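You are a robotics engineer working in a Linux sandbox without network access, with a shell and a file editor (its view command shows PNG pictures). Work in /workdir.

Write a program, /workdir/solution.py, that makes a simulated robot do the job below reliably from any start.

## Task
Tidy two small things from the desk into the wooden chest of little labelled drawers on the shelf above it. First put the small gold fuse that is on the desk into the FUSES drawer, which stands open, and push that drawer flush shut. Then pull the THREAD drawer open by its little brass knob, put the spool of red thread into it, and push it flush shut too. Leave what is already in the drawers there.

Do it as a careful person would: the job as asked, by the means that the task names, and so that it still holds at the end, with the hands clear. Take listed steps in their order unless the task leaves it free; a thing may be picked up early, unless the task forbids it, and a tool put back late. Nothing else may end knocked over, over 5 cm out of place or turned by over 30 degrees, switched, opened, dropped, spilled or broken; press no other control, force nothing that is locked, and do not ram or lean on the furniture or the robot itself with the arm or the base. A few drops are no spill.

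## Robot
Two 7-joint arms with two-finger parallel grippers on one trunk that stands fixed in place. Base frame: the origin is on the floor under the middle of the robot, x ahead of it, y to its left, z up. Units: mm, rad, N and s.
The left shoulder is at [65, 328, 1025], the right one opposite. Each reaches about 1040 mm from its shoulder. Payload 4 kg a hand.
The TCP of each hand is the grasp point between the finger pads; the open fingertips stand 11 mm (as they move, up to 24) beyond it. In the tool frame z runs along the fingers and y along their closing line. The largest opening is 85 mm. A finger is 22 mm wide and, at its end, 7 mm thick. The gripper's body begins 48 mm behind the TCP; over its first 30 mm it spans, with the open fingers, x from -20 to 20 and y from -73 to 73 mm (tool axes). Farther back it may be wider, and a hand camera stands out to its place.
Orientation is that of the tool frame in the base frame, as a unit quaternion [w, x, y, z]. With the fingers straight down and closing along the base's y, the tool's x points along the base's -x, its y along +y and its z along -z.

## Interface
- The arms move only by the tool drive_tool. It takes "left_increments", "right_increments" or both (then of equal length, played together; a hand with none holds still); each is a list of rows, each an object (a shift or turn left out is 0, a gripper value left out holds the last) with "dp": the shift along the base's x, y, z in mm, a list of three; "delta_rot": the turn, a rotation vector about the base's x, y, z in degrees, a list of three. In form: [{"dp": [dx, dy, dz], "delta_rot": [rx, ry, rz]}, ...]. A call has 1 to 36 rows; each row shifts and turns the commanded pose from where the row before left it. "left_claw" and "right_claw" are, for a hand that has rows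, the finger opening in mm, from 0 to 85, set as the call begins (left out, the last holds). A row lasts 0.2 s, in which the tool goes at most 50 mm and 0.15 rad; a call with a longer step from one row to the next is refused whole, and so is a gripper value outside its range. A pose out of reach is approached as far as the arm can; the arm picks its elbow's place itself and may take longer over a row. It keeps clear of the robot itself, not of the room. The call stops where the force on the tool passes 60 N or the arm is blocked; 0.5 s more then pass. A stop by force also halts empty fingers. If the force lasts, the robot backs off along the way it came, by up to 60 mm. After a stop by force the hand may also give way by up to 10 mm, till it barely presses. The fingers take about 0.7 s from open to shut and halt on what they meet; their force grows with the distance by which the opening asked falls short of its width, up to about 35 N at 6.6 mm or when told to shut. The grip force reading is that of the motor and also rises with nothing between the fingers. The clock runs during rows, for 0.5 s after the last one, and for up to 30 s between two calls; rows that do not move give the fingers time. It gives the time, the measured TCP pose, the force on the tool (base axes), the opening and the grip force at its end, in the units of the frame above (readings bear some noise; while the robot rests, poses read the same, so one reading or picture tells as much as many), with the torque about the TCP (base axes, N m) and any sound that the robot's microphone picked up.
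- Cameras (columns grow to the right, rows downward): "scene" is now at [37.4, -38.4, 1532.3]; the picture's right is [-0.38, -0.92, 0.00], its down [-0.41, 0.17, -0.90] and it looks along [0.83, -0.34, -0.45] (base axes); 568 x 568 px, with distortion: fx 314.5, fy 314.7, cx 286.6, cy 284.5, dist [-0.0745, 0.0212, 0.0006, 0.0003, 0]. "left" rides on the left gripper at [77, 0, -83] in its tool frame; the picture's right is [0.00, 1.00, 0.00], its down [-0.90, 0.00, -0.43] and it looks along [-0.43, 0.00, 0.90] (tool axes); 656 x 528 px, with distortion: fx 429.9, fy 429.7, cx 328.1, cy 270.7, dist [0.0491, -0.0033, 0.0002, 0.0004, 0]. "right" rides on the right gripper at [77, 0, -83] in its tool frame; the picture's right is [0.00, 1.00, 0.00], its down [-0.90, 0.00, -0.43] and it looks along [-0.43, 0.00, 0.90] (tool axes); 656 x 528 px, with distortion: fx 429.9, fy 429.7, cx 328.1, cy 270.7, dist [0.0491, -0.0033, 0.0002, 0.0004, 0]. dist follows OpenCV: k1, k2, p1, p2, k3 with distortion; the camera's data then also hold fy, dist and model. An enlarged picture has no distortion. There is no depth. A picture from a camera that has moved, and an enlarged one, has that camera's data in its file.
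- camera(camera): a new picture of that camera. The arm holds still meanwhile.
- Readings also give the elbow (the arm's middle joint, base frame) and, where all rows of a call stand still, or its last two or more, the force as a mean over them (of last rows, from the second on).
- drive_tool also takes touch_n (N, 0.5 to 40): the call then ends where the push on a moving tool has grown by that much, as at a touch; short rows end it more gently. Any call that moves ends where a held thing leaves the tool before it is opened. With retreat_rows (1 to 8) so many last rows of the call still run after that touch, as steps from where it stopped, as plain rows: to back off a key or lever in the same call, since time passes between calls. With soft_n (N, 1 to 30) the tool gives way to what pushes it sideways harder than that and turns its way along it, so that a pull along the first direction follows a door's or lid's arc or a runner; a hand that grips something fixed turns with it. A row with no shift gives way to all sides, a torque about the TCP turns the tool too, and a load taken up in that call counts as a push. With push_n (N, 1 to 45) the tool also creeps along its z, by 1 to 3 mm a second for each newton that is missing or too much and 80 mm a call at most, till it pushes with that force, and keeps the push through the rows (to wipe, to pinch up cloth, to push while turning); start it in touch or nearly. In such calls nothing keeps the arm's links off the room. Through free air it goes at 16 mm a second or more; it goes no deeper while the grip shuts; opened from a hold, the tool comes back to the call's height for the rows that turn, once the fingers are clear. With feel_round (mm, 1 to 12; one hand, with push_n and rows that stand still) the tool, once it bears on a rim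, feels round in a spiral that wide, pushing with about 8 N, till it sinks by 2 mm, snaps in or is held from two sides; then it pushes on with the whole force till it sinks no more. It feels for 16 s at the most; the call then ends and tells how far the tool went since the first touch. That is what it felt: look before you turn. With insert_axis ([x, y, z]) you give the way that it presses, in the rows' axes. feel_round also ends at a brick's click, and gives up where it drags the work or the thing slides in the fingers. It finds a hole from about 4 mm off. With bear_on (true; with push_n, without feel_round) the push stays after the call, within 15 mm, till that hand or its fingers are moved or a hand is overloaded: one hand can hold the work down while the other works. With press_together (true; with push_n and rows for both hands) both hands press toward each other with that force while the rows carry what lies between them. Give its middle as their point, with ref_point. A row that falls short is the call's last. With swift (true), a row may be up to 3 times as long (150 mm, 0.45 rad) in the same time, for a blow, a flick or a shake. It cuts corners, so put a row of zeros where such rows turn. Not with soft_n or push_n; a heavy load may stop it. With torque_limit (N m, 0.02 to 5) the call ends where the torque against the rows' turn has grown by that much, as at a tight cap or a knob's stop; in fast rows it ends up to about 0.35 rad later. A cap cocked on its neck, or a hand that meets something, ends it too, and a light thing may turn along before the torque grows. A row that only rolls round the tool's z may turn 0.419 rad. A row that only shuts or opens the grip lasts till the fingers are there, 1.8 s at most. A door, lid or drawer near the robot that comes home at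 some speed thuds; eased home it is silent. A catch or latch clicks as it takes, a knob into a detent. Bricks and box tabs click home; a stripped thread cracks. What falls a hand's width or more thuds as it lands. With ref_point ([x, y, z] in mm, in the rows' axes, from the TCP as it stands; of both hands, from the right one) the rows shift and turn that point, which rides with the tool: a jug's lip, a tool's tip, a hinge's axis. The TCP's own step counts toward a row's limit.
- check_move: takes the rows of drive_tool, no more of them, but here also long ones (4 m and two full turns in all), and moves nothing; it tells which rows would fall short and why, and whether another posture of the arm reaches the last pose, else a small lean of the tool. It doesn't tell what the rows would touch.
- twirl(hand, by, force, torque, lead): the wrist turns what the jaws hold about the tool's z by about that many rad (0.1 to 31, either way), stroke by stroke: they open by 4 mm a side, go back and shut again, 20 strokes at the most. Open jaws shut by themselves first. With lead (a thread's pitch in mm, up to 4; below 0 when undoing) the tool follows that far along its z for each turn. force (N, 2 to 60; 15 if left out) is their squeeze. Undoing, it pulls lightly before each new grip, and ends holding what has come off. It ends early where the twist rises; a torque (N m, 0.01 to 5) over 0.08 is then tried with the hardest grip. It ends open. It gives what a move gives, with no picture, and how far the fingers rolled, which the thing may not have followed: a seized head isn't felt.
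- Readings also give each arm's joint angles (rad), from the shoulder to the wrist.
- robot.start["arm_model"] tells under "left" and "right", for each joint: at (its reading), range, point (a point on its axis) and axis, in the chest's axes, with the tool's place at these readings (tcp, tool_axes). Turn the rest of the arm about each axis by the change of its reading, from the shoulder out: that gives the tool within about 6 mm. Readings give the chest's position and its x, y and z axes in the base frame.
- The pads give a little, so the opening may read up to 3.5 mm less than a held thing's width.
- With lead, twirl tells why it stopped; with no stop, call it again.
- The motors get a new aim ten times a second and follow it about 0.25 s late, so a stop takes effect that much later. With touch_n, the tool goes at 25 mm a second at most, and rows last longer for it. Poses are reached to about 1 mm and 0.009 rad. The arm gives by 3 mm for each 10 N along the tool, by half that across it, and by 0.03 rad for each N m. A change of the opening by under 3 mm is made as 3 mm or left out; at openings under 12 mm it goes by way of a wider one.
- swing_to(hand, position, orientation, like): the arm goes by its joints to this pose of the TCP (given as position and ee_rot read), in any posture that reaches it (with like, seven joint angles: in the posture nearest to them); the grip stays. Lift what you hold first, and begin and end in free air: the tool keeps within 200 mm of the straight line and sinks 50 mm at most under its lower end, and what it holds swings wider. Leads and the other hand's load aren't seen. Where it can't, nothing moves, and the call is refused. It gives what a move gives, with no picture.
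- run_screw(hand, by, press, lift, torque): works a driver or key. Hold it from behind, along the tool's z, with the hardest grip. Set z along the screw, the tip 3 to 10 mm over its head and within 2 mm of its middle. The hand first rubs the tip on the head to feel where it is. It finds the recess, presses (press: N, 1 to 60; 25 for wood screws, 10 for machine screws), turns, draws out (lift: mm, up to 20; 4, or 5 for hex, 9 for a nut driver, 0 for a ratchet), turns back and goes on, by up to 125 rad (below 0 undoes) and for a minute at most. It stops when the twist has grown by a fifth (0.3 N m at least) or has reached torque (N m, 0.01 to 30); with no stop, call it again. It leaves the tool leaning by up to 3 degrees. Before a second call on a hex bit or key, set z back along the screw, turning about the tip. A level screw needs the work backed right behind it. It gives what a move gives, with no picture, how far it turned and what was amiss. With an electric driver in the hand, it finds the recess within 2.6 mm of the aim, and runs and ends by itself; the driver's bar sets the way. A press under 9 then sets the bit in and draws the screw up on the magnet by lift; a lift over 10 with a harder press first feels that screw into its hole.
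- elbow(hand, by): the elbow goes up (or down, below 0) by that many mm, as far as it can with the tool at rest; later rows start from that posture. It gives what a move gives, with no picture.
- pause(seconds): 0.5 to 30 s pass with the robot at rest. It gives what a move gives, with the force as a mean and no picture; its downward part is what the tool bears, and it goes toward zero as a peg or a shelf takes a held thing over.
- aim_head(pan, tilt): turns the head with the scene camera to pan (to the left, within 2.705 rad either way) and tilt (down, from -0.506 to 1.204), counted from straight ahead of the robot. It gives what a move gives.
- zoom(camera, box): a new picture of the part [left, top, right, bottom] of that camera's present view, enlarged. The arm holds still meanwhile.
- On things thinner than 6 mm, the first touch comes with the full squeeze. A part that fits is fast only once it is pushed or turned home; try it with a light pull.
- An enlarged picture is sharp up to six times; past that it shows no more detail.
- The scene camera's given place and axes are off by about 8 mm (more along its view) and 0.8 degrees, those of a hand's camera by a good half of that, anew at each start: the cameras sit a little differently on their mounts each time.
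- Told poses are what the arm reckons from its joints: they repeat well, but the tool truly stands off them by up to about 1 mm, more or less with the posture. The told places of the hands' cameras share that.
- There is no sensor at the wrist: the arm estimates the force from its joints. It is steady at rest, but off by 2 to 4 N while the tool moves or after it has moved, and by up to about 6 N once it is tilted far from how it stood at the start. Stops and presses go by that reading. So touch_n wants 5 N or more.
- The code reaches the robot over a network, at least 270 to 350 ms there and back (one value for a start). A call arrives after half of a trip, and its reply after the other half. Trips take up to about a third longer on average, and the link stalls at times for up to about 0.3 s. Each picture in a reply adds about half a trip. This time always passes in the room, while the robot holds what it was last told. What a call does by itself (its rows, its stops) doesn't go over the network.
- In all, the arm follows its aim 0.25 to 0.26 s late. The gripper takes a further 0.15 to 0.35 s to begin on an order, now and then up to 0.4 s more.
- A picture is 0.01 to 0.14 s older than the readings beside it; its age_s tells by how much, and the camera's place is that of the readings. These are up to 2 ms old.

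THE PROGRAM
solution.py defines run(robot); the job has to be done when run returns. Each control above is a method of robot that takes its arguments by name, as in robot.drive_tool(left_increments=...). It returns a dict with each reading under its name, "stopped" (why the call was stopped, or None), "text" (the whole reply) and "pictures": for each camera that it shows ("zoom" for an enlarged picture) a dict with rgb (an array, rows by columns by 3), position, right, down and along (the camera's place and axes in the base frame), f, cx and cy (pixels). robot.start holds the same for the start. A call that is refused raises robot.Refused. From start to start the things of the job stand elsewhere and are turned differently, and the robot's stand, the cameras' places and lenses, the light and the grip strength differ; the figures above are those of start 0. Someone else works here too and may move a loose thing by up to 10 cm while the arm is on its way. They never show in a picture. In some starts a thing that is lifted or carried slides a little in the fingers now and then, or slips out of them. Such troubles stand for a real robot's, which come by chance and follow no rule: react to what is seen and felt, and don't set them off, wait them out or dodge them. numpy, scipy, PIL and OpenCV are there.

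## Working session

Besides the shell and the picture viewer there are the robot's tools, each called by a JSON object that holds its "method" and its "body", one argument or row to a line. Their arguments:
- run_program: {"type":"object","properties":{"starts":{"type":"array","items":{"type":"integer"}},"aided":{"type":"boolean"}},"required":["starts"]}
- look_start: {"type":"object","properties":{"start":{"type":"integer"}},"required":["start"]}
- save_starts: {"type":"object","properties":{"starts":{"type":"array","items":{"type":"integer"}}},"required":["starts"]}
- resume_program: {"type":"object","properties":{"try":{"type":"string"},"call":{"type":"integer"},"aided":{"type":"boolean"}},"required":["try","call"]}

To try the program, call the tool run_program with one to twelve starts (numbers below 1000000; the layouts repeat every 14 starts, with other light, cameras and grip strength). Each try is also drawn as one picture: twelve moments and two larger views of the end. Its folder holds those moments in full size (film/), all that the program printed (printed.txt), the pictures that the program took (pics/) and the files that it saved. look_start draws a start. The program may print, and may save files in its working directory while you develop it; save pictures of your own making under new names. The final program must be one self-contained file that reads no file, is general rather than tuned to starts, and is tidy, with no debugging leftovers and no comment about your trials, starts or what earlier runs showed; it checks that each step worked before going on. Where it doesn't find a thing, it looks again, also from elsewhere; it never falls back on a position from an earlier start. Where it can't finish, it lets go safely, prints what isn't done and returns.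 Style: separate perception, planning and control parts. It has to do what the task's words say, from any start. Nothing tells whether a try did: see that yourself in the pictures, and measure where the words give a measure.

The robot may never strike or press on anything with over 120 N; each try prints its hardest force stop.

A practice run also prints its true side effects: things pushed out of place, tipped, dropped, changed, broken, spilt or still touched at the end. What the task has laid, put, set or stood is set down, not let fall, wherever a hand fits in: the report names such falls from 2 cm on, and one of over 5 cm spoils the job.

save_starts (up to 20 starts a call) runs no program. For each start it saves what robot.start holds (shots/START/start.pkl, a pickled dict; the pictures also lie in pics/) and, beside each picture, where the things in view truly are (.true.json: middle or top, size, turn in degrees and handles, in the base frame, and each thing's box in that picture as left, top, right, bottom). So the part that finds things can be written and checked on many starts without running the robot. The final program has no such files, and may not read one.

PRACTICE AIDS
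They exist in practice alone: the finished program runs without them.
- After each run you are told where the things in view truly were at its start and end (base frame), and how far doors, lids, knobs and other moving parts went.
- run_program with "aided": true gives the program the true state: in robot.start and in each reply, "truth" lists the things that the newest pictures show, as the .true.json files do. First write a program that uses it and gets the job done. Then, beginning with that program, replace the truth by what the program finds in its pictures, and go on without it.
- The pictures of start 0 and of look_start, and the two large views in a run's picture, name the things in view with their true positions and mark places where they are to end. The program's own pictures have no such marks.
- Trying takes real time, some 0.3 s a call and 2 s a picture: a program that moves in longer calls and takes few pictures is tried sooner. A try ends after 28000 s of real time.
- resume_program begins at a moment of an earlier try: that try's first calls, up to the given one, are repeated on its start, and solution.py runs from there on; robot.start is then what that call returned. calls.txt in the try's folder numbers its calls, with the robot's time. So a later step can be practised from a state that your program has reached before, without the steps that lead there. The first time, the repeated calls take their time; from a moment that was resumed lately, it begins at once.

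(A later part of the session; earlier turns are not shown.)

```bash
cd /workdir && cat src/b_chest.py
```

```text
# ======================================================================================
# Perception: pictures
# ======================================================================================

class View:
    """A picture with its camera. The mount error is shared by all views of that camera."""

    def __init__(self, picture, mount_error=None):
        self.rgb = np.ascontiguousarray(picture["rgb"], np.uint8)
        self.size = np.array(self.rgb.shape[1::-1])
        self.focal = np.array([picture["f"], picture.get("fy", picture["f"])], float)
        self.centre = np.array([picture["cx"], picture["cy"]], float)
        self.dist = np.array(picture.get("dist", np.zeros(5)), float)
        axes = np.c_[picture["right"], picture["down"], picture["along"]]
        self.told = Pose(np.array(picture["position"], float), Rotation.from_matrix(axes).as_matrix())
        self.mount_error = np.zeros(6) if mount_error is None else mount_error
        self.clear = np.ones(self.rgb.shape[:2], np.float32)

    def hide(self, parts):
        """Mark the pixels that these convex parts (of the robot's own hand) cover."""
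        for points in parts:
            hull = cv2.convexHull(np.clip(self.project(points), -2000, 2000).astype(np.int32))
            cv2.fillConvexPoly(self.clear, hull, 0.0)
        self.clear = cv2.erode(self.clear, np.ones((9, 9), np.uint8))

    def pose(self, error=None):
        error = self.mount_error if error is None else error
        return Pose(self.told.out(error[:3]),
                    self.told.axes @ Rotation.from_rotvec(error[3:], degrees=True).as_matrix())

    def project(self, points, error=None):
        local = self.pose(error).into(points)
        x, y = np.moveaxis(local[..., :2] / np.maximum(local[..., 2:], 1e-3), -1, 0)
        k1, k2, p1, p2, k3 = self.dist
        r2 = np.minimum(x * x + y * y, 3.0)
        radial = 1 + r2 * (k1 + r2 * (k2 + r2 * k3))
        bent = np.stack([x * radial + 2 * p1 * x * y + p2 * (r2 + 2 * x * x),
                         y * radial + 2 * p2 * x * y + p1 * (r2 + 2 * y * y)], -1)
        return bent * self.focal + self.centre

    def rays(self, pixels):
        matrix = np.array([[self.focal[0], 0, self.centre[0]], [0, self.focal[1], self.centre[1]], [0, 0, 1]])
        flat = cv2.undistortPoints(np.reshape(pixels, (-1, 1, 2)).astype(float), matrix, self.dist)[:, 0]
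        return np.c_[flat, np.ones(len(flat))] @ self.pose().axes.T

    def on_level(self, pixels, z):
        """Where the pixels' rays meet the level plane at height z."""
        rays, eye = self.rays(pixels), self.pose().origin
        return eye + rays * (z - eye[2]) / np.minimum(rays[:, 2:], -1e-3)

    def shows(self, points, margin=0.0):
        pixels = self.project(points)
        return ((pixels >= margin) & (pixels <= self.size - 1 - margin)).all(-1)

    def sample(self, image, points, outside=0.0):
        """The values of an image of this view at a 2D array of points."""
        pixels = np.clip(self.project(points), -9, 9999).astype(np.float32)
        return cv2.remap(image, pixels, None, cv2.INTER_LINEAR, borderValue=(outside,) * 3)


def blur(image, sigma):
    return cv2.GaussianBlur(np.asarray(image, np.float32), (0, 0), sigma)


def plane_grid(origin, rows_axis, columns_axis, rows, columns):
    return origin + np.multiply.outer(rows, rows_axis)[:, None] + np.multiply.outer(columns, columns_axis)[None]


# ======================================================================================
# Perception: the chest of drawers
# ======================================================================================

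MOUNT_SPREAD = np.repeat([6.0, 0.8], 3)     # how far a camera may sit off its told place (mm, degrees)
POSE_SPREAD = np.repeat([0.5, 0.1], 3)      # and how much more each told pose may stray
LEGIBLE = 0.6
LABEL_CORNERS = np.c_[np.zeros(4), LABEL * [[1, 1], [-1, 1], [-1, -1], [1, -1]]]


@dataclass
class Chest:
    """The plane of the shut fronts, with its origin on the label of cell (0, 0)."""
    origin: np.ndarray
    heading: float
    cells: list = field(default_factory=list)
    openings: dict = field(default_factory=dict)

    @property
    def frame(self):
        return Pose(self.origin, turn("z", self.heading))

    def slot(self, cell):
        return self.frame.at([0.0, *(CELL * cell)])

    def drawer(self, cell, opening=None):
        return self.slot(cell).at([-(self.openings.get(cell, 0.0) if opening is None else opening), 0, 0])


def paleness(view):
    return view.rgb[..., 2].astype(np.float32)


def label_blobs(view):
    """Middles and areas (px) of oblong pale patches on a wood-coloured ground."""
    pale, rgb = blur(paleness(view), 0.7), view.rgb.astype(np.float32)
    span = int(view.focal[0] / 20) | 1
    ground = cv2.medianBlur(pale.astype(np.uint8), min(2 * span + 1, 151)).astype(np.float32)
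    close = np.ones((3, int(view.focal[0] / 110) | 1), np.uint8)
    mask = cv2.morphologyEx((pale > 1.7 * ground + 12).astype(np.uint8), cv2.MORPH_CLOSE, close)
    blobs = []
    for contour in cv2.findContours(mask, cv2.RETR_EXTERNAL, cv2.CHAIN_APPROX_SIMPLE)[0]:
        middle, sides, _ = cv2.minAreaRect(contour)
        short, long = sorted(np.add(sides, 1.0))
        if not (0.025 < long / view.focal[0] < 0.2 and 2.0 < long / short < 7.0):
            continue
        x, y, w, h = cv2.boundingRect(contour)
        around = rgb[max(y - h, 0):y + 2 * h, max(x - h, 0):x + w + h].reshape(-1, 3)
        red, green, blue = np.median(around, axis=0)
        if w > h and red > 1.15 * green > 1.15 * blue:
            blobs.append([*middle, long * short])
    return np.reshape(blobs, (-1, 3))


def whole_block(cells):
    """All cells of the rows and columns that the given ones span."""
    columns, rows = (range(min(index), max(index) + 1) for index in zip(*cells))
    return [(column, row) for column in columns for row in rows]


def guess_chest(view):
    """The upright plane on which most label blobs fall into the drawers' lattice."""
    blobs = label_blobs(view)
    if len(blobs) < 6:
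        return None
    rays, eye = view.rays(blobs[:, :2]), view.pose().origin
    depths = np.arange(350.0, 1500.0, 4.0)
    best_score, best = 0.0, None
    for heading in heading_of(np.median(rays, axis=0)) + np.arange(-60.0, 60.0):
        local = rays @ turn("z", heading)
        ahead = np.maximum(local[:, 0], 0.05)
        spots = depths[:, None, None] * (local[:, 1:] / ahead[:, None])
        areas = blobs[:, 2] * (depths[:, None] / view.focal[0]) ** 2 / ahead ** 3
        weights = np.exp(-2 * np.log(areas / (4.8 * LABEL.prod())) ** 2)
        phases = (np.exp(2j * np.pi * spots / CELL) * weights[..., None]).sum(1)
        scores = np.abs(phases).sum(1) / 2
        k = scores.argmax()
        if scores[k] > best_score:
            best_score, best = scores[k], (heading, depths[k], np.angle(phases[k]) / (2 * np.pi) * CELL, spots[k])
    if best_score < 4.0:
        return None
    heading, depth, offset, spots = best
    steps = (spots - offset) / CELL
    cells = np.round(steps)[(np.abs(steps - np.round(steps)) * CELL).max(1) < 12].astype(int)
    if len(cells) < 6:
        return None
    filled = np.zeros(np.ptp(cells, axis=0) + 1, bool)
    filled[tuple((cells - cells.min(0)).T)] = True
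    groups = ndimage.label(filled)[0]
    block = np.argwhere(groups == np.bincount(groups[filled]).argmax()) + cells.min(0)
    if len(block) < 6 or np.ptp(block, axis=0).min() < 1:
        return None
    return Chest(eye + turn("z", heading) @ [depth, *offset], heading, whole_block(block))


def label_patch(view, drawer, margin, step):
    """The drawer's front around its label, seen square on."""
    across, up = (np.arange(-round((half + margin) / step), round((half + margin) / step) + 1) * step
                  for half in LABEL)
    return view.sample(paleness(view), plane_grid(drawer.origin, -UP, -drawer.axes[:, 1], up, across))


def edge_line(patch, expected, span):
    """The line (offset, slope) along which the patch turns pale, going down its rows near a given one."""
    first = int(round(expected)) - 6
    band = np.gradient(blur(patch, 1.0), axis=0)[first:first + 13, span]
    peak = np.clip(band.argmax(0), 2, 10)
    near = np.arange(-2, 3)[:, None] + peak
    weights = np.maximum(np.take_along_axis(band, near, 0), 1e-3) ** 2
    rows = first + (weights * near).sum(0) / weights.sum(0)
    slope, offset = np.polyfit(span, rows, 1)
    return offset, slope, np.std(rows - offset - slope * span)


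def measure_label(view, drawer, reach):
    """The pixels of the corners of the label that lies within reach of its expected place, or None."""
    step, border = 0.5, 5.0
    if not view.shows(drawer.out(LABEL_CORNERS * 1.1), 3).all():
        return None
    patch = label_patch(view, drawer, reach + border, step)
    rim, (wide, high) = int(border / step), np.round(2 * LABEL / step).astype(int)
    template = np.pad(np.ones((high, wide), np.float32), rim)
    filled = cv2.morphologyEx(patch, cv2.MORPH_CLOSE, np.ones((9, 13), np.uint8))
    _, likeness, _, (left, top) = cv2.minMaxLoc(cv2.matchTemplate(filled, template, cv2.TM_CCOEFF_NORMED))
    if likeness < 0.8:
        return None
    left, top, (rows, columns) = left + rim, top + rim, patch.shape
    along, down = np.arange(left + 6, left + wide - 6), np.arange(top + 4, top + high - 4)
    lines = [edge_line(filled, top - 0.5, along), edge_line(-filled, top + high - 0.5, along),
             edge_line(filled.T, left - 0.5, down), edge_line(-filled.T, left + wide - 0.5, down)]
    if max(line[2] for line in lines) > 1.0:
        return None
    corners = []
    for level, side in ((0, 2), (0, 3), (1, 3), (1, 2)):
        row = lines[level][0] + lines[level][1] * (left if side == 2 else left + wide)
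        column = lines[side][0] + lines[side][1] * (top + high / 2)
        corners.append([0.0, ((columns - 1) / 2 - column) * step, ((rows - 1) / 2 - row) * step])
    return view.project(drawer.out(corners))


def middle_of(corners):
    """Where the diagonals of a quadrangle cross."""
    share = np.linalg.solve(np.c_[corners[2] - corners[0], corners[1] - corners[3]], corners[1] - corners[0])[0]
    return corners[0] + share * (corners[2] - corners[0])


def shut_labels(view, chest, cells, reach):
    """The middles of the shut drawers' labels that a view shows: in the chest's frame, and as pixels."""
    found = [(cell, measure_label(view, chest.slot(cell), reach)) for cell in cells
             if chest.openings.get(cell, 0.0) < 0.5]
    found = [(cell, corners) for cell, corners in found if corners is not None]
    return (np.array([[0.0, *(CELL * cell)] for cell, _ in found]),
            np.array([middle_of(corners) for _, corners in found]))


def fit_chest(views, chest, reach):
    """Refit the chest's place and the mount error of the views' camera to the labels that they show."""
    seen = [(view, *shut_labels(view, chest, chest.cells, reach)) for view in views]
    seen = [sight for sight in seen if len(sight[1]) >= 3]
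    if len(seen) < min(len(views), 3):
        raise Trouble("too few labels of the chest were seen")

    def misses(x):
        frame, mount, strays = Pose(x[:3], turn("z", x[3])), x[4:10], x[10:].reshape(-1, 6)
        terms = [(view.project(frame.out(local), mount + stray) - pixels).ravel() / 0.3
                 for (view, local, pixels), stray in zip(seen, strays)]
        return np.concatenate(terms + [mount / MOUNT_SPREAD, (strays / POSE_SPREAD).ravel()])

    first = np.r_[chest.origin, chest.heading, views[0].mount_error, np.zeros(6 * len(seen))]
    fit = least_squares(misses, first, loss="soft_l1", f_scale=2.0)
    if np.median(np.abs(fit.fun)) > 3.0:
        raise Trouble("the labels do not fit the chest's lattice")
    chest.origin, chest.heading = fit.x[:3], fit.x[3]
    views[0].mount_error[:] = fit.x[4:10]


def measure_opening(view, chest, cell):
    """How far a drawer stands out, judged against the shut ones around it, and its label's corners; or None."""
    local, pixels = shut_labels(view, chest, [other for other in chest.cells
                                              if 0 < np.abs(np.subtract(other, cell)).max() <= 2], 5.0)
    error = view.mount_error
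    if len(local) >= 2:
        error = least_squares(lambda e: np.r_[(view.project(chest.frame.out(local), e) - pixels).ravel() / 0.3,
                                              (e - view.mount_error) / (2 * POSE_SPREAD)], error, loss="soft_l1").x

    def misses(opening, corners):
        drawer = chest.drawer(cell, opening[0])
        middle = view.project(drawer.origin, error) - middle_of(corners)
        outline = view.project(drawer.out(LABEL_CORNERS), error) - corners - middle
        scale = np.linalg.norm(drawer.origin - view.pose().origin) / view.focal[0]
        return scale * np.r_[middle, 0.15 * outline.ravel()]

    best_miss, best = 2.0, None
    for guess in np.arange(0.0, DRAWER_TRAVEL + 5, 8.0):
        corners = measure_label(view, chest.drawer(cell, guess), 6.0)
        if corners is not None:
            fit = least_squares(misses, [guess], args=(corners,))
            if np.linalg.norm(fit.fun) < best_miss and fit.x[0] > -15.0:
                best_miss, best = np.linalg.norm(fit.fun), (float(fit.x[0]), corners)
    return best


def inked_part(ink):
    """The part of an image that bears ink, at a standard size, with its mean taken off."""
    rows, columns = (np.flatnonzero((ink > 0.5).any(axis)) for axis in (1, 0))
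    if len(rows) < 3 or len(columns) < 3:
        return np.zeros((16, 96), np.float32)
    part = blur(cv2.resize(ink[rows[0]:rows[-1] + 1, columns[0]:columns[-1] + 1], (96, 16),
                           interpolation=cv2.INTER_AREA), 1.0)
    return (part - part.mean()) / np.linalg.norm(part - part.mean())


@lru_cache(None)
def printed(word):
    canvas = np.zeros((120, 80 * len(word) + 40), np.uint8)
    cv2.putText(canvas, word, (20, 95), cv2.FONT_HERSHEY_SIMPLEX, 3.0, 255, 10, cv2.LINE_AA)
    return inked_part(canvas.astype(np.float32) / 255)


def word_likeness(view, corners, word):
    """How much the label with these corners reads like the word, from -1 to 1."""
    target = np.float32([[-5, -5], [245, -5], [245, 57], [-5, 57]])
    patch = cv2.warpPerspective(paleness(view), cv2.getPerspectiveTransform(np.float32(corners), target), (240, 52),
                                flags=cv2.INTER_CUBIC)
    dark, pale = np.percentile(patch, [3, 90])
    return float((inked_part(np.clip((pale - patch) / max(pale - dark, 1.0), 0, 1)) * printed(word)).sum())


def read_drawers(view, chest, words):
    """Note which drawers there are and which stand open; give the cells of those that bear the words."""
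    labels = {cell: measure_opening(view, chest, cell) for cell in chest.cells}
    labels = {cell: label for cell, label in labels.items() if label is not None}
    chest.cells = whole_block(labels or chest.cells)
    chest.openings.update({cell: opening for cell, (opening, _) in labels.items() if opening > 30.0})
    found = {}
    for word in words:
        scores = {cell: word_likeness(view, corners, word) for cell, (_, corners) in labels.items()}
        best, second = (sorted(scores.values(), reverse=True) + [0.0, 0.0])[:2]
        if best > LEGIBLE and best > second + 0.2:
            found[word] = max(scores, key=scores.get)
    return found
```

```bash
cd /workdir && cat src/c_desk.py src/c_things.py
```

```text
# ======================================================================================
# Perception: the desk and what is in the way on it
# ======================================================================================

USUAL_DESK_Z, DESK_Z_RANGE = 750.0, 70.0
CLUTTER_HEIGHT = 170.0


def grain(view):
    """The fine pattern of a picture, scaled to a like contrast everywhere, and its contrast."""
    shade = np.log(view.rgb.mean(-1) + 8.0)
    fine = blur(shade, 1.1) - blur(shade, 3.5)
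    return fine / np.sqrt(blur(fine ** 2, 5.0) + 0.003 ** 2), np.sqrt(blur(fine ** 2, 3.0))


def level_grid(frame, xs, ys):
    return plane_grid(frame.origin, frame.axes[:, 0], frame.axes[:, 1], xs, ys)


def measure_desk_height(views, spot, guess, reach):
    """The height at which the views agree on the desk's grain around a spot."""
    grains, span = [grain(view)[0] for view in views], np.arange(-130.0, 130.0, 2.5)

    def agreement(z):
        points = level_grid(Pose(np.r_[spot[:2], z], np.eye(3)), span, span)
        patches = [view.sample(image, points) for view, image in zip(views, grains)]
        return np.mean(np.sum(patches, 0) ** 2 - np.sum(np.square(patches), 0)) / (len(views) * (len(views) - 1))

    coarse = max(guess + np.arange(-reach, reach + 1.0, 2.0), key=agreement)
    fine = max(coarse + np.arange(-2.0, 2.1, 0.25), key=agreement)
    if agreement(fine) < 0.04:
        raise Trouble("the desk top was not recognised")
    return float(fine)


def bare_ground(views, points):
    """For each view, which of the desk's points it shows, and which of them it shows bare."""
    patches, energies = ([view.sample(image, points) for view, image in zip(views, images)]
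                         for images in zip(*map(grain, views)))
    shown = [ndimage.binary_erosion(view.sample(view.clear, points) > 0.99, iterations=2) for view in views]
    bare = [np.zeros(points.shape[:2], bool) for _ in views]
    for i, j in combinations(range(len(views)), 2):
        (dx, dy), _ = cv2.phaseCorrelate(patches[i] * shown[j], patches[j] * shown[i])
        other = ndimage.shift(patches[j], np.clip([-dy, -dx], -2.0, 2.0), order=1)
        match = blur(patches[i] * other, 3.0) / np.sqrt(blur(patches[i] ** 2, 3.0) * blur(other ** 2, 3.0) + 0.01)
        agreed = (match > 0.62) & shown[i] & shown[j]
        for k in (i, j) if agreed.any() else ():
            agreed &= energies[k] < 2.6 * np.median(energies[k][agreed])
        islands = ndimage.label(ndimage.binary_opening(agreed, iterations=3))[0]
        agreed = (islands > 0) & (np.bincount(islands.ravel())[islands] > 500)
        bare[i] |= agreed
        bare[j] |= agreed
    return shown, bare


class DeskMap:
    """What stands on the desk round a thing. Space is free where a view shows the desk's grain through it."""

    STEP, VOXEL = 1.5, 3.0
    XS, YS = np.arange(-300.0, 180.0, STEP), np.arange(-270.0, 270.0, STEP)

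    def __init__(self, views, frame, thing_points):
        """The frame lies on the desk under the thing, with x toward the wall."""
        self.frame = frame
        shown, bare = bare_ground(views, level_grid(frame, self.XS, self.YS))
        eyes = [frame.into(view.pose().origin) for view in views]
        self.open_ground = np.any(bare, 0)
        collar = np.zeros(self.open_ground.shape, bool)
        for eye, mask in zip(eyes, bare):
            shadow = np.zeros(mask.shape, np.uint8)
            cells = self.cells_behind(eye, frame.into(thing_points))
            cv2.fillConvexPoly(shadow, cv2.convexHull(cells[:, ::-1].astype(np.int32)), 1)
            mask |= ndimage.binary_dilation(shadow, iterations=5)
            collar |= ndimage.binary_dilation(shadow, iterations=14)
        collar &= ~ndimage.binary_erosion(collar, iterations=6)
        self.stands_free = float(self.open_ground[collar].mean())
        well_seen = ndimage.binary_erosion(np.sum(shown, 0) >= 2, iterations=4)
        taken = ndimage.binary_opening(well_seen & ~np.any(bare, 0), iterations=2)
        taken[:np.argmax(self.open_ground.sum(1) > 25) + 8] = False     # before the desk's edge
        self.distances = self.carve(taken, eyes, bare)

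    def cells_behind(self, eye, points):
        """The cells of the desk that an eye sees through these points."""
        ground = eye[:2] + (points[:, :2] - eye[:2]) * eye[2] / (eye[2] - points[:, 2:])
        cells = np.round((ground - [self.XS[0], self.YS[0]]) / self.STEP).astype(int)
        return np.clip(cells, 0, [len(self.XS) - 1, len(self.YS) - 1])

    def carve(self, taken, eyes, bare):
        """Raise each taken cell till a view sees past it; gives the distances to what results."""
        columns = np.argwhere(taken[::2, ::2])
        solid = np.zeros((*taken[::2, ::2].shape, int(CLUTTER_HEIGHT / self.VOXEL) + 10), bool)
        solid[0, 0, 0] = True
        for level in range(int(CLUTTER_HEIGHT / self.VOXEL)):
            solid[(*columns.T, level)] = True
            points = np.c_[columns * self.VOXEL + [self.XS[0], self.YS[0]], np.full(len(columns), level * self.VOXEL)]
            columns = columns[~np.any([mask[tuple(self.cells_behind(eye, points).T)]
                                       for eye, mask in zip(eyes, bare)], 0)]
        return ndimage.distance_transform_edt(~solid, sampling=self.VOXEL)

    def gaps(self, points):
        """The distance of each point from the other things on the desk."""
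        index = (self.frame.into(points) - [self.XS[0], self.YS[0], 0.0]) / self.VOXEL
        index[..., 2] = np.maximum(index[..., 2], 0.0)
        return ndimage.map_coordinates(self.distances, np.moveaxis(index, -1, 0), order=1, cval=50.0)

    def roomiest_spot(self):
        """The place on the desk nearby that has the most bare ground about it."""
        room = ndimage.distance_transform_edt(np.pad(self.open_ground, 1), sampling=self.STEP)[1:-1, 1:-1]
        merit = np.minimum(room, 70.0) - 0.05 * np.hypot(*np.meshgrid(self.XS + 150.0, self.YS, indexing="ij"))
        i, j = np.unravel_index(merit.argmax(), merit.shape)
        return self.frame.out([self.XS[i], self.YS[j], 0.0])


# ======================================================================================
# Perception: the fuse and the spool
# ======================================================================================

CROP_REACH, CROP_SIZE = 46.0, 72        # mm round a thing, and pixels across them
GLARE = 240


def tints(view):
    """Hue and strength of each pixel's colour as a complex number, against the greyish ground around it."""
    red, green, blue = np.moveaxis(np.log(blur(view.rgb, 0.7) + 6.0), -1, 0)
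    tint = 2.0 * (red - green) + 1j * (green - blue)
    usable = (view.clear > 0) & (green > np.log(40.0)) & (red < np.log(245.0))
    greyish = tint[usable & (np.abs(tint - (0.25 + 0.12j)) < 0.5)]
    tint -= np.median(greyish.real) + 1j * np.median(greyish.imag) if len(greyish) > 500 else 0.25 + 0.12j
    ground = np.zeros_like(tint)
    for reach in (0.25, 0.18):
        weight = np.float32(usable & (np.abs(tint - ground) < reach))
        ground = (blur(weight * tint.real, 22.0) + 1j * blur(weight * tint.imag, 22.0)) / (blur(weight, 22.0) + 0.01)
    return tint - ground


def colour_share(tint, colour):
    """How surely each pixel has the colour, from 0 to 1."""
    off_hue = wrap(np.degrees(np.angle(tint)) - colour.hue) / colour.spread
    strength = np.abs(tint) / colour.strength
    return np.float32(np.clip(np.minimum(strength - 0.5, colour.excess - strength), 0.0, 1.0) / (1.0 + off_hue ** 6))


class Crop:
    """The part of a view round one place, as evidence for the colours of a kind of thing."""

    def __init__(self, view, tint, kind, place):
        self.view, self.kind, self.eye, self.rims = view, kind, view.pose().origin, kind.rims()
        self.middle = view.project(place)
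        self.step = 2 * CROP_REACH / CROP_SIZE * view.focal[0] / max(view.pose().into(place)[2], 30.0)
        span = (np.arange(CROP_SIZE) - (CROP_SIZE - 1) / 2) * self.step
        grid = (np.dstack(np.meshgrid(span, span)) + self.middle).astype(np.float32)
        real, imag, self.clear = (cv2.remap(np.float32(image), grid, None, cv2.INTER_LINEAR)
                                  for image in (tint.real, tint.imag, view.clear * (view.rgb[..., 2] < GLARE)))
        self.shares = np.array([colour_share(real + 1j * imag, colour) for colour in kind.colours])
        self.tinted = np.clip(np.hypot(real, imag) / 0.3 - 0.7, 0.0, 1.0)
        self.evidence = (2.0 * self.shares - 1.0) * self.clear

    def draw(self, pose):
        """For each colour, how much of each pixel a thing at that pose covers with it."""
        fine = 3
        pixels = ((self.view.project(pose.out(self.rims)) - self.middle) / self.step + CROP_SIZE / 2) * fine - 0.5
        height, parts, colours = pose.into(self.eye)[2], self.kind.parts, self.kind.colours
        canvas = np.zeros((CROP_SIZE * fine, CROP_SIZE * fine), np.uint8)
        for k in sorted(range(len(parts)), key=lambda k: -max(parts[k][2] - height, height - parts[k][3])):
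            hull = cv2.convexHull(np.round(np.clip(pixels[k], -999, 999) * 16).astype(np.int32))
            cv2.fillConvexPoly(canvas, hull, 1 + colours.index(parts[k][0]), shift=4)
        return np.array([cv2.resize(np.float32(canvas == 1 + k), (CROP_SIZE, CROP_SIZE), interpolation=cv2.INTER_AREA)
                         for k in range(len(colours))])

    def support(self, pose):
        return float((self.draw(pose) * self.evidence).sum())

    def tally(self, pose):
        """Pixels covered, of these visible, and of these as expected: by colour, and last for the grey ground."""
        drawn = self.draw(pose)
        whole = np.uint8(drawn.sum(0) > 0.5)
        halo = cv2.dilate(whole, np.ones((13, 13), np.uint8)) - cv2.dilate(whole, np.ones((3, 3), np.uint8))
        covered = np.array([*drawn, halo])
        visible = covered * self.clear
        return np.array([covered, visible, visible * [*self.shares, 1.0 - self.tinted]]).sum((2, 3))


@dataclass
class Sighting:
    """A thing's pose (its middle, with z along its axis), and how well the pictures bear it out."""
    pose: Pose
    likeness: float     # of what is seen of it, from 0 to 1
    promise: float      # the likeness, lessened where it is partly hidden or shows little of its own colour

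def is_lying(pose):
    return abs(pose.axes[2, 2]) < 0.5


def best_fit(crops, pose_of, steps, penalty=lambda x: 0.0):
    """The pose, among those that pose_of makes from a few numbers, that the crops support most."""
    def cost(x):
        return penalty(x) - sum(crop.support(pose_of(x)) for crop in crops)

    simplex = np.vstack([np.zeros(len(steps)), np.diag(steps)])
    fit = minimize(cost, simplex[0], method="Nelder-Mead",
                   options={"initial_simplex": simplex, "xatol": 0.15, "fatol": 1.0, "maxfev": 60 * len(steps)})
    pose = pose_of(fit.x)
    covered, visible, found = sum(crop.tally(pose) for crop in crops)
    shares, area = (found + 10.0) / (visible + 10.0), max(visible[:-1].sum(), 120.0 * len(crops))
    likeness = found[:-1].sum() / area * min(1.0, 0.5 + shares[:-1].min()) * min(1.0, 0.1 + shares[-1])
    telling = found[crops[0].kind.colours.index(crops[0].kind.own_colour)] / area
    return Sighting(pose, likeness, likeness * visible.sum() / (covered.sum() + 1.0) * min(1.0, 0.5 + 3.0 * telling))


def resting_poses(kind, place):
    """The ways in which a thing may rest on a place of the desk: on either end, or lying."""
    ends = [np.eye(3)] if kind.reversible else [np.eye(3), turn("x", 180.0)]
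    headings = np.arange(0.0, 180.0 if kind.reversible else 360.0, 45.0)
    return ([Pose(place + kind.half_height * UP, axes) for axes in ends]
            + [Pose(place + kind.radius * UP, turn("z", heading) @ turn("y", 90.0)) for heading in headings])


def fit_resting(views, tint_maps, kind, starts):
    """Slide a thing, and turn it if it lies, from these poses till it fits the views best."""
    crops = [Crop(view, tint, kind, starts[0].origin) for view, tint in zip(views, tint_maps)]
    shifts = np.vstack([np.zeros(3), 7.0 * ring(6), 14.0 * ring(10)])

    def support(pose):
        return sum(crop.support(pose) for crop in crops)

    def refine(start):
        return best_fit(crops, lambda x: Pose(start.origin + [*x[:2], 0.0], turn("z", 4.0 * x[2:].sum()) @ start.axes),
                        [3.0] * (3 if is_lying(start) else 2))

    starts = [max((start.shifted(shift) for shift in shifts), key=support) for start in starts]
    return max(map(refine, sorted(starts, key=support)[-3:]), key=lambda sighting: support(sighting.pose))


def find_things(view, kind, desk_z):
    """Sightings, best first, of what looks like a thing of that kind resting on the desk."""
    tint, sightings = tints(view), []
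    for colour in kind.colours:
        mask = cv2.morphologyEx(np.uint8(colour_share(tint, colour) * view.clear > 0.5), cv2.MORPH_OPEN,
                                np.ones((3, 3), np.uint8))
        _, _, stats, middles = cv2.connectedComponentsWithStats(mask)
        places = view.on_level(middles, desk_z + kind.half_height)
        depths = view.pose().into(places)[:, 2]
        sizes = stats[:, cv2.CC_STAT_AREA] * (depths / view.focal[0]) ** 2 / (4 * kind.radius * kind.half_height)
        likely = [k for k in range(1, len(sizes)) if 0.08 < sizes[k] < 2.0 and depths[k] < 1000.0]
        for k in sorted(likely, key=lambda k: abs(np.log(sizes[k] / 0.5)))[:8]:
            sightings.append(fit_resting([view], [tint], kind, resting_poses(kind, np.r_[places[k, :2], desk_z])))
    return sorted(sightings, key=lambda sighting: -sighting.promise)


def fit_held(view, kind, tool, expected):
    """Where a held thing sits: it may have slid along the pads and swung between them."""
    def pose_of(x):
        return Pose(tool.out(expected.origin + [x[0], x[1], x[2]]), tool.axes @ turn("y", 2.0 * x[3]) @ expected.axes)

    crop = Crop(view, tints(view), kind, tool.out(expected.origin))
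    return best_fit([crop], pose_of, [2.0, 1.0, 2.0, 2.0], lambda x: np.sum(np.square(x * [0.7, 2.0, 0.7, 1.5])))


def standing_spools(view, drawer):
    """Places (x, y in the drawer's frame) of the spools that stand in an open drawer, by their pale tops."""
    step, radius, top = 1.0, SPOOL.radius, FLOOR_Z + 2 * SPOOL.half_height
    inner = DRAWER_HALF_WIDTH - DRAWER_WALL
    xs, ys = np.arange(-10.0, 130.0, step), np.arange(-inner - 8.0, inner + 8.5, step)
    shade = view.sample(np.log(blur(view.rgb[..., 0], 1.0) + 10.0), level_grid(drawer.at([0, 0, top]), xs, ys))
    round_ = ring(36)[:, :2]
    middles = np.dstack(np.meshgrid(xs, ys, indexing="ij")).reshape(-1, 2)
    middles = middles[(middles[:, 0] > DRAWER_WALL + radius - 2) & (middles[:, 0] < 112.0)
                      & (np.abs(middles[:, 1]) < inner - radius + 2)]

    def circles(r):
        return ndimage.map_coordinates(shade, ((middles[:, None] + r * round_ - [xs[0], ys[0]]) / step).T, order=1)

    steps = np.clip((circles(radius - 2.0) - circles(radius + 2.0)) / 0.25, -1.0, 1.0).mean(0)
    found = []
    for k in np.argsort(-steps):
        if steps[k] < 0.72:
            break
        if all(np.linalg.norm(middles[k] - other) > 1.7 * radius for other in found):
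            near = (np.linalg.norm(middles - middles[k], axis=1) < 4.0) & (steps > steps[k] - 0.05)
            found.append(middles[near].mean(0))
    return found
```

```bash
cd /workdir && cat src/f_arm.py src/g_plan.py
```

```text
# ======================================================================================
# Planning: the arm and the room that it needs
# ======================================================================================

CAMERA_PLACE, CAMERA_ALONG = np.array([77.0, 0.0, -83.0]), unit([-0.43, 0.0, 0.90])
LINK_RADIUS = 50.0
MAX_BEND = 112.0
TRAVEL_HEIGHT = 190.0   # of the fingers, over the clutter on the desk


def looking_at(target, heading, pitch, distance, roll=0.0):
    """The tool pose whose camera looks at the target from that distance."""
    axes = tool_axes(heading, pitch, roll)
    return Pose(target - axes @ (CAMERA_PLACE + distance * CAMERA_ALONG), axes)


class Arm:
    """The measures of one arm, and where its links lie while the elbow is up."""

    def __init__(self, start, side):
        model = start["arm_model"][side]
        trunk = Pose(np.array(start["chest position"]), np.array(start["chest axes"]).T)
        joints = trunk.out([model["point"][1], model["point"][3], model["point"][5], model["tcp"]])
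        self.shoulder = joints[0]
        self.upper, self.fore, self.hand = np.linalg.norm(np.diff(joints, axis=0), axis=1)

    def heading_to(self, point):
        return heading_of(point - self.shoulder)

    def wrist(self, pose):
        return pose.origin - self.hand * pose.axes[:, 2]

    def elbow(self, pose):
        span = self.wrist(pose) - self.shoulder
        length, along = np.linalg.norm(span), unit(span)
        ahead = min((self.upper ** 2 - self.fore ** 2 + length ** 2) / (2 * length), self.upper)
        return self.shoulder + ahead * along + np.sqrt(self.upper ** 2 - ahead ** 2) * unit(UP - along[2] * along)

    def bend(self, pose):
        return np.degrees(np.arccos(np.clip(unit(self.wrist(pose) - self.elbow(pose)) @ pose.axes[:, 2], -1, 1)))

    def spare_reach(self, pose):
        """How far the wrist is from the limits of its stretch and fold; below 0 when out of reach."""
        length = np.linalg.norm(self.wrist(pose) - self.shoulder)
        spare = min(self.upper + self.fore - 12.0 - length, length - 265.0)
        return spare if spare < 0 else min(spare, 3.0 * (MAX_BEND - self.bend(pose)))

    def link_middles(self, pose):
        return np.linspace(self.wrist(pose), self.elbow(pose), 8)


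def chest_boxes(chest):
    """Opposite corners, in the chest's frame, of the wall, the shelf, the knobs and the open drawers."""
    far, lowest = 5000.0, CELL[1] * min(row for _, row in chest.cells)
    boxes = [[(DRAWER_LENGTH, -far, -far), (far, far, far)],
             [(0.0, -far, lowest - SHELF_DROP - BRACKET_DROP), (far, far, far)],
             [(-SHELF_LEDGE, -far, lowest - SHELF_DROP), (far, far, lowest + UNDERSIDE_Z - 5.0)]]
    side, wall, knob = DRAWER_HALF_WIDTH, DRAWER_WALL, KNOB_RADIUS
    for cell in chest.cells:
        opening = chest.openings.get(cell, 0.0)
        parts = [[(-KNOB_LENGTH, -knob, KNOB_Z - knob), (0.0, knob, KNOB_Z + knob)]]
        if opening > 1.0:
            parts += [[(0.0, -side, UNDERSIDE_Z), (wall, side, RIM_Z)],
                      [(0.0, -side, UNDERSIDE_Z), (opening, wall - side, RIM_Z)],
                      [(0.0, side - wall, UNDERSIDE_Z), (opening, side, RIM_Z)],
                      [(0.0, -side, UNDERSIDE_Z), (opening, side, FLOOR_Z)]]
        boxes += list(np.add(parts, [-opening, *(CELL * cell)]))
    return np.array(boxes)


def chest_clearance(chest, points):
    """The least distance from the points to the chest, its shelf and the wall (up to 60)."""
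    local, least = chest.frame.into(points), 60.0
    boxes = chest_boxes(chest)
    near = ((boxes[:, 0] < local.max(0) + least) & (boxes[:, 1] > local.min(0) - least)).all(1)
    for low, high in boxes[near]:
        least = min(least, np.sqrt((np.maximum(np.maximum(low - local, local - high), 0.0) ** 2).sum(1).min()))
    return least


def between(poses, step, spin=0.12):
    """Poses in small steps along the way through the given ones, without the first."""
    steps = []
    for start, end in zip(poses, poses[1:]):
        shift, angle = start.distance(end)
        count = max(1, int(np.ceil(max(shift / step, angle / spin))))
        steps += [start.toward(end, (k + 1) / count) for k in range(count)]
    return steps


def room_at(arm, chest, pose, shape):
    """The clearance from the chest of a hand with that shape, and of its forearm."""
    return min(chest_clearance(chest, pose.out(shape)),
               chest_clearance(chest, arm.link_middles(pose)) - LINK_RADIUS + 10.0)


def routes(arm, chest, start, goal, shape):
    """Ways from the start to the goal, shortest first, that are in reach and clear of the chest."""
    shape = shape[::5]
    margin = min(15.0, room_at(arm, chest, start, shape) - 1.0, room_at(arm, chest, goal, shape) - 1.0)
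    spare = min(0.0, arm.spare_reach(start), arm.spare_reach(goal)) - 1.0
    first, last = chest.frame.into([start.origin, goal.origin])
    middle = (first + last) / 2

    def via(x, y, z, share):
        return Pose(chest.frame.out([x, y, z]), start.toward(goal, share).axes)

    ways = [[]]
    for x in (-130.0, -190.0, -250.0, -320.0, -400.0):
        ways += [[via(x, y, z, share)] for y in (middle[1], middle[1] - 150.0, middle[1] + 150.0)
                 for z in (first[2], middle[2], last[2]) for share in (0.0, 0.5, 1.0)]
        ways += [[via(min(x, first[0]), first[1], first[2] + rise * (last[2] - first[2]), 0.0),
                  via(min(x, last[0]), last[1], last[2], 1.0)] for rise in (0.0, 0.4)]
    ways.sort(key=lambda way: sum(a.distance(b)[0] + 1.0 for a, b in zip([start] + way, way + [goal])))
    for way in ways:
        steps = between([start, *way, goal], 25.0)
        if all(arm.spare_reach(pose) >= spare for pose in steps) and \
                all(room_at(arm, chest, pose, shape) >= margin for pose in steps):
            yield [*way, goal]


def first_in_reach(arm, chest, poses):
    """The first of the poses that the arm reaches with the open hand well clear of the chest, or None."""
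    shape = hand_points(WIDE_OPEN)[::5]
    return next((pose for pose in poses
                 if arm.spare_reach(pose) > 10.0 and room_at(arm, chest, pose, shape) > 17.0), None)


def label_viewpoints(arm, chest, cell):
    """Poses from which to see the labels near a drawer, turned about all axes to show the camera's mount."""
    middle = np.mean([chest.slot(other).origin for other in chest.cells], axis=0)
    target = 0.55 * chest.slot(cell).origin + 0.45 * middle
    heading = chest.heading + np.clip(wrap(arm.heading_to(target) - chest.heading) / 2, -12.0, 12.0)
    turns = [(0, 0, 0), (-25, 5, 35), (22, 0, 40), (30, 25, 0), (20, 5, -35), (-25, -5, -40), (-30, 20, 0), (0, -18, 0)]
    poses = [first_in_reach(arm, chest, (looking_at(target, heading + share * yaw, share * pitch, distance, roll)
                                         for share in (1.0, 0.6) for distance in (310.0, 270.0)))
             for yaw, pitch, roll in turns]
    return [pose for pose in poses if pose is not None]


def survey_viewpoints(arm, chest, spot):
    """Four poses, turned alike, from which to see a spot on the desk and the ground before it."""
    natural = wrap(arm.heading_to(spot) - chest.heading)
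    for heading in chest.heading + natural * np.array([0.6, 1.0, 0.3]):
        for pitch, back in ((48.0, 0.0), (60.0, 0.0), (72.0, -20.0), (38.0, 50.0)):
            axes = tool_axes(heading, pitch)
            eyes = Pose(spot, turn("z", heading)).out([(-165 - back, -55, 340), (-165 - back, 55, 340),
                                                       (-45 - back, 55, 330), (-45 - back, -55, 330)])
            poses = [Pose(eye - axes @ CAMERA_PLACE, axes) for eye in eyes]
            if all(first_in_reach(arm, chest, [pose]) for pose in poses):
                return poses
    raise Trouble("a spot on the desk is out of reach")


def drawer_viewpoints(arm, chest, cell):
    """Poses from which to see a drawer's label aslant, together with the labels around it."""
    drawer = chest.drawer(cell)
    target = (drawer.origin + chest.slot(cell).origin) / 2 + 35.0 * UP
    lean = np.clip(wrap(arm.heading_to(target) - chest.heading), -15.0, 15.0)
    poses = (looking_at(target, chest.heading + yaw, pitch, distance)
             for distance, pitch in ((250.0, 12.0), (290.0, 5.0)) for yaw in (lean, lean - 20.0, lean + 20.0))
    return [pose for pose in poses if first_in_reach(arm, chest, [pose])]


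def inside_viewpoints(arm, chest, cell):
    """Poses from which to see down into an open drawer."""
    drawer = chest.drawer(cell)
    target = drawer.out([chest.openings[cell] / 2 + 5.0, 0.0, RIM_Z - 25.0])
    lean = np.clip(wrap(arm.heading_to(target) - chest.heading), -10.0, 10.0)
    poses = (looking_at(target, chest.heading + yaw, pitch, distance) for pitch in (36.0, 30.0, 24.0, 18.0)
             for distance in (190.0, 175.0) for yaw in (lean, lean - 20.0, lean + 20.0))
    return [pose for pose in poses if first_in_reach(arm, chest, [pose])]


def knob_grip(chest, cell, opening):
    """The pose of a hand that holds the knob of a drawer at that opening."""
    axes = tool_axes(chest.heading, 15.0)
    return Pose(chest.drawer(cell, opening).out([-KNOB_HEAD, 0.0, KNOB_Z]) - 12.0 * axes[:, 2], axes)


def knob_touch(chest, cell, opening):
    """The pose of a shut hand whose fingertips touch the knob of a drawer at that opening."""
    axes = tool_axes(chest.heading, 6.0)
    return Pose(chest.drawer(cell, opening).out([-KNOB_LENGTH, 0.0, KNOB_Z]) - fingertip(0.0) * axes[:, 2], axes)


# ======================================================================================
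# Planning: grips, and places in a drawer
# ======================================================================================

@dataclass
class Hold:
    """A thing as it sits between the fingers."""
    kind: Kind
    pose: Pose      # in the tool frame
    width: float

    @property
    def release_opening(self):
        return round(self.width + 5.0)

    def points(self):
        return self.pose.out(self.kind.points())


@dataclass
class Grip:
    hold: Hold
    pose: Pose
    opening: int
    clearance: float
    for_drawer: bool    # whether the thing can go into the drawer as it is then held
    cost: float
    high: Pose = None


@dataclass
class Placing:
    front: Pose
    over: Pose
    low: Pose
    pitch: float
    fall: float
    gap: float


def standing_hold(kind, pitch, height, flipped=False):
    """The hold on a standing thing whose axis runs through the pads' lowest corner, at that height."""
    sign, level = (-1.0 if flipped else 1.0), height - kind.half_height
    width = 2 * max(radius for _, radius, *ends in kind.parts if max(sign * np.array(ends)) > level + 1.0)
    axes = tool_axes(0.0, pitch)
    tool = Pose(level * UP - axes @ [-PAD_HALF_WIDTH, 0.0, fingertip(width)], axes)
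    return Hold(kind, Pose(tool.into(np.zeros(3)), axes.T @ turn("x", 180.0 * flipped)), width)


def grip_poses(arm, kind, thing, desk_z, drawer_pitch, height):
    """All ways to take a resting thing, each with its pitch against the thing and its swerve from the arm's line."""
    natural = arm.heading_to(thing.origin)
    if not is_lying(thing):
        for pitch in drawer_pitch + np.array([0.0, 4.0, 8.0, 16.0, 26.0, 38.0, 50.0]):
            hold = standing_hold(kind, pitch, height, flipped=thing.axes[2, 2] < 0)
            for swerve in np.arange(-78.0, 79.0, 6.0):
                axes = tool_axes(natural + swerve, pitch)
                yield hold, Pose(thing.origin - axes @ hold.pose.origin, axes), pitch, swerve
        return
    for flipped in (False, True):
        top = thing.axes[:, 2] * (-1.0 if flipped else 1.0)
        for pitch in np.r_[drawer_pitch, drawer_pitch - 8.0, 10.0, 0.0, -15.0, -30.0, -45.0]:
            hold = standing_hold(kind, pitch, min(height, kind.half_height), flipped)
            axes = np.c_[-UP, np.cross(top, -UP), top] @ tool_axes(0.0, pitch)
            pose = Pose(thing.origin - axes @ hold.pose.origin, axes)
            pose = pose.shifted((desk_z + 4.0 - pose.out(np.vstack(finger_parts(round(hold.width))))[:, 2].min()) * UP)
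            yield (Hold(kind, Pose(pose.into(thing.origin), hold.pose.axes), hold.width), pose, pitch,
                   wrap(heading_of(top) - natural))


def raised(arm, chest, pose, shape):
    """The pose lifted clear of the clutter as far as the shelf and the arm's reach allow, or None."""
    for rise in (TRAVEL_HEIGHT, 155.0, 120.0, 90.0):
        steps = between([pose, pose.shifted(rise * UP)], 40.0)
        if all(arm.spare_reach(step) > 0.0 and room_at(arm, chest, step, shape[::5]) > 12.0 for step in [pose] + steps):
            return steps[-1]
    return None


def plan_grips(arm, chest, desk, kind, thing, drawer_pitch):
    """Grips, best first: clear of the other things, and at the pitch that the drawer will ask for."""
    grips, desk_z = [], desk.frame.origin[2]
    for rank, height in enumerate(kind.grip_heights):
        for hold, pose, pitch, swerve in grip_poses(arm, kind, thing, desk_z, drawer_pitch, height):
            tilt = abs(pitch - drawer_pitch)
            for play in (8.0, 4.0) if arm.spare_reach(pose) > 0.0 else ():
                opening = round((2 * kind.radius if is_lying(thing) else hold.width) + 2 * play)
                points = pose.out(hand_points(opening))
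                behind_fingers = pose.into(points)[:, 2] < -30.0
                clearance = min(desk.gaps(points).min(), points[behind_fingers, 2].min() - desk_z)
                cost = (0.4 * max(0.0, 12.0 - clearance) ** 2 + 300.0 * (clearance < 3.0) + 15.0 * tilt / kind.max_tilt
                        + 60.0 * (tilt > kind.max_tilt) + 0.04 * abs(swerve) + 3.0 * rank + (8.0 - play)
                        + 0.05 * max(0.0, 60.0 - arm.spare_reach(pose)))
                grips.append(Grip(hold, pose, opening, clearance, tilt <= kind.max_tilt, cost))
    for grip in sorted(grips, key=lambda grip: grip.cost):
        grip.high = raised(arm, chest, grip.pose, hand_points(grip.opening))
        if grip.high is not None:
            yield grip


def plan_moves_aside(arm, chest, desk, grip, drawer_pitch):
    """Poses (high, low), best first, that set a thing down where it can be taken anew for the drawer."""
    kind, middle = grip.hold.kind, grip.pose.out(grip.hold.pose.origin)
    spot = np.r_[desk.roomiest_spot()[:2], middle[2]]
    shape, options = hand_points(grip.opening), []
    for spin in np.arange(-120.0, 121.0, 15.0):
        low = Pose(spot + turn("z", spin) @ (grip.pose.origin - middle), turn("z", spin) @ grip.pose.axes)
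        high, clearance = raised(arm, chest, low, shape), desk.gaps(low.out(shape)).min()
        if high is not None and clearance > 5.0:
            ease = max(arm.spare_reach(pose) - 0.3 * abs(swerve) for _, pose, pitch, swerve in
                       grip_poses(arm, kind, Pose(spot, low.axes @ grip.hold.pose.axes), desk.frame.origin[2],
                                  drawer_pitch, kind.grip_heights[0]) if pitch == drawer_pitch)
            options.append((0.1 * abs(spin) - min(ease, 40.0) - min(clearance, 20.0), high, low))
    return [option[1:] for option in sorted(options, key=lambda option: option[0])]


class DrawerMap:
    """An open drawer from above, in its own frame: what a hand must keep over, and a thing beside."""

    XS, YS = np.arange(-60.0, 200.0), np.arange(-130.0, 131.0)
    MARGIN = 2.5

    def __init__(self, opening, spools):
        x, y = np.meshgrid(self.XS, self.YS, indexing="ij")
        side, margin = np.abs(y), self.MARGIN
        to_walls = np.minimum(x - DRAWER_WALL, DRAWER_HALF_WIDTH - DRAWER_WALL - side)
        to_spools = np.min([np.hypot(x - a, y - b) - SPOOL.radius for a, b in spools] + [to_walls + 99.0], axis=0)
        self.gap = np.minimum(to_walls, to_spools)
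        on_drawer = (x > -margin) & (side < DRAWER_HALF_WIDTH + margin)
        self.ground = margin + np.select([on_drawer & (to_walls < margin), to_spools < margin, on_drawer],
                                         [RIM_Z, FLOOR_Z + 2 * SPOOL.half_height, FLOOR_Z], KNOB_Z + KNOB_RADIUS)
        off_knob = np.abs(y - CELL[0] * np.round(y / CELL[0])) - KNOB_RADIUS
        self.overhung = x > opening - 2 * margin - KNOB_LENGTH * (off_knob < 2 * margin)

    def read(self, layer, places, points):
        """The layer's values under the points, for each of the places that they are moved to."""
        i, j = (np.clip(np.round(places[:, None, k] + points[None, :, k] - span[0]).astype(int), 0, len(span) - 1)
                for k, span in enumerate((self.XS, self.YS)))
        return layer[i, j]


def plan_placings(arm, chest, cell, spools, hold_at):
    """Ways, best first, to let a thing go low and upright on free floor; hold_at gives the hold for a pitch."""
    drawer, opening = chest.drawer(cell), chest.openings[cell]
    chart, natural = DrawerMap(opening, spools), wrap(arm.heading_to(drawer.origin) - chest.heading)
    grid = np.dstack(np.meshgrid(np.arange(20.0, opening - 10.0, 2.0), np.arange(-28.0, 29.0))).reshape(-1, 2)
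    options = []
    for pitch in np.arange(18.0, 45.0, 3.0):
        hold = hold_at(pitch)
        shape = np.vstack([hand_points(hold.release_opening), *finger_parts(round(hold.width))[::5]])
        for yaw in np.arange(-42.0, 43.0, 6.0):
            axes = tool_axes(yaw, pitch)
            hand, thing = ((points - hold.pose.origin) @ axes.T for points in (shape, hold.points()))
            tilt = np.degrees(np.arccos(min(1.0, abs((axes @ hold.pose.axes)[2, 2]))))
            over_z = RIM_Z + max(14.0 - thing[:, 2].min(), 6.0 - hand[:, 2].min())

            def tool_at(x, y, z):
                return Pose(drawer.out([x, y, z] - axes @ hold.pose.origin), drawer.axes @ axes)

            if arm.spare_reach(tool_at(30.0, 0.0, over_z)) < -10.0:
                continue
            gaps = chart.read(chart.gap, grid, thing).min(1)
            places, gaps = grid[gaps > 1.5], gaps[gaps > 1.5]
            both = np.vstack([hand, thing])
            upper = both[(both[:, 0] > -25.0) & (both[:, 2] + over_z > CELL[1] + KNOB_Z - KNOB_RADIUS - 5.0)]
            free = ~chart.read(chart.overhung, places, upper).any(1)
            places, gaps, lower = places[free], gaps[free], hand[hand[:, 2] < hand[:, 2].min() + 45.0]
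            rest_z = FLOOR_Z - thing[:, 2].min()
            low_z = np.maximum((chart.read(chart.ground, places, lower) - lower[:, 2]).max(1), rest_z + 1.0)
            costs = (low_z - rest_z + 0.25 * np.maximum(0.0, 11.0 - gaps) ** 2 + 12.0 * (tilt / hold.kind.max_tilt) ** 2
                     + 0.03 * abs(yaw - natural))
            for k in np.argsort(costs)[:12]:
                over, low = tool_at(*places[k], over_z), tool_at(*places[k], low_z[k])
                front = over.shifted(-(places[k, 0] + 85.0) * drawer.axes[:, 0])
                spare = min(arm.spare_reach(pose) for pose in (front, over, low))
                if spare > 0.0:
                    options.append((costs[k] + 0.2 * max(0.0, 15.0 - spare), np.vstack([shape, hold.points()]),
                                    Placing(front, over, low, pitch, low_z[k] - rest_z, gaps[k])))
    for _, shape, placing in sorted(options, key=lambda option: option[0]):
        if all(room_at(arm, chest, pose, shape) > 1.5 for pose in between([placing.front, placing.over, placing.low], 15.0)):
            yield placing
```

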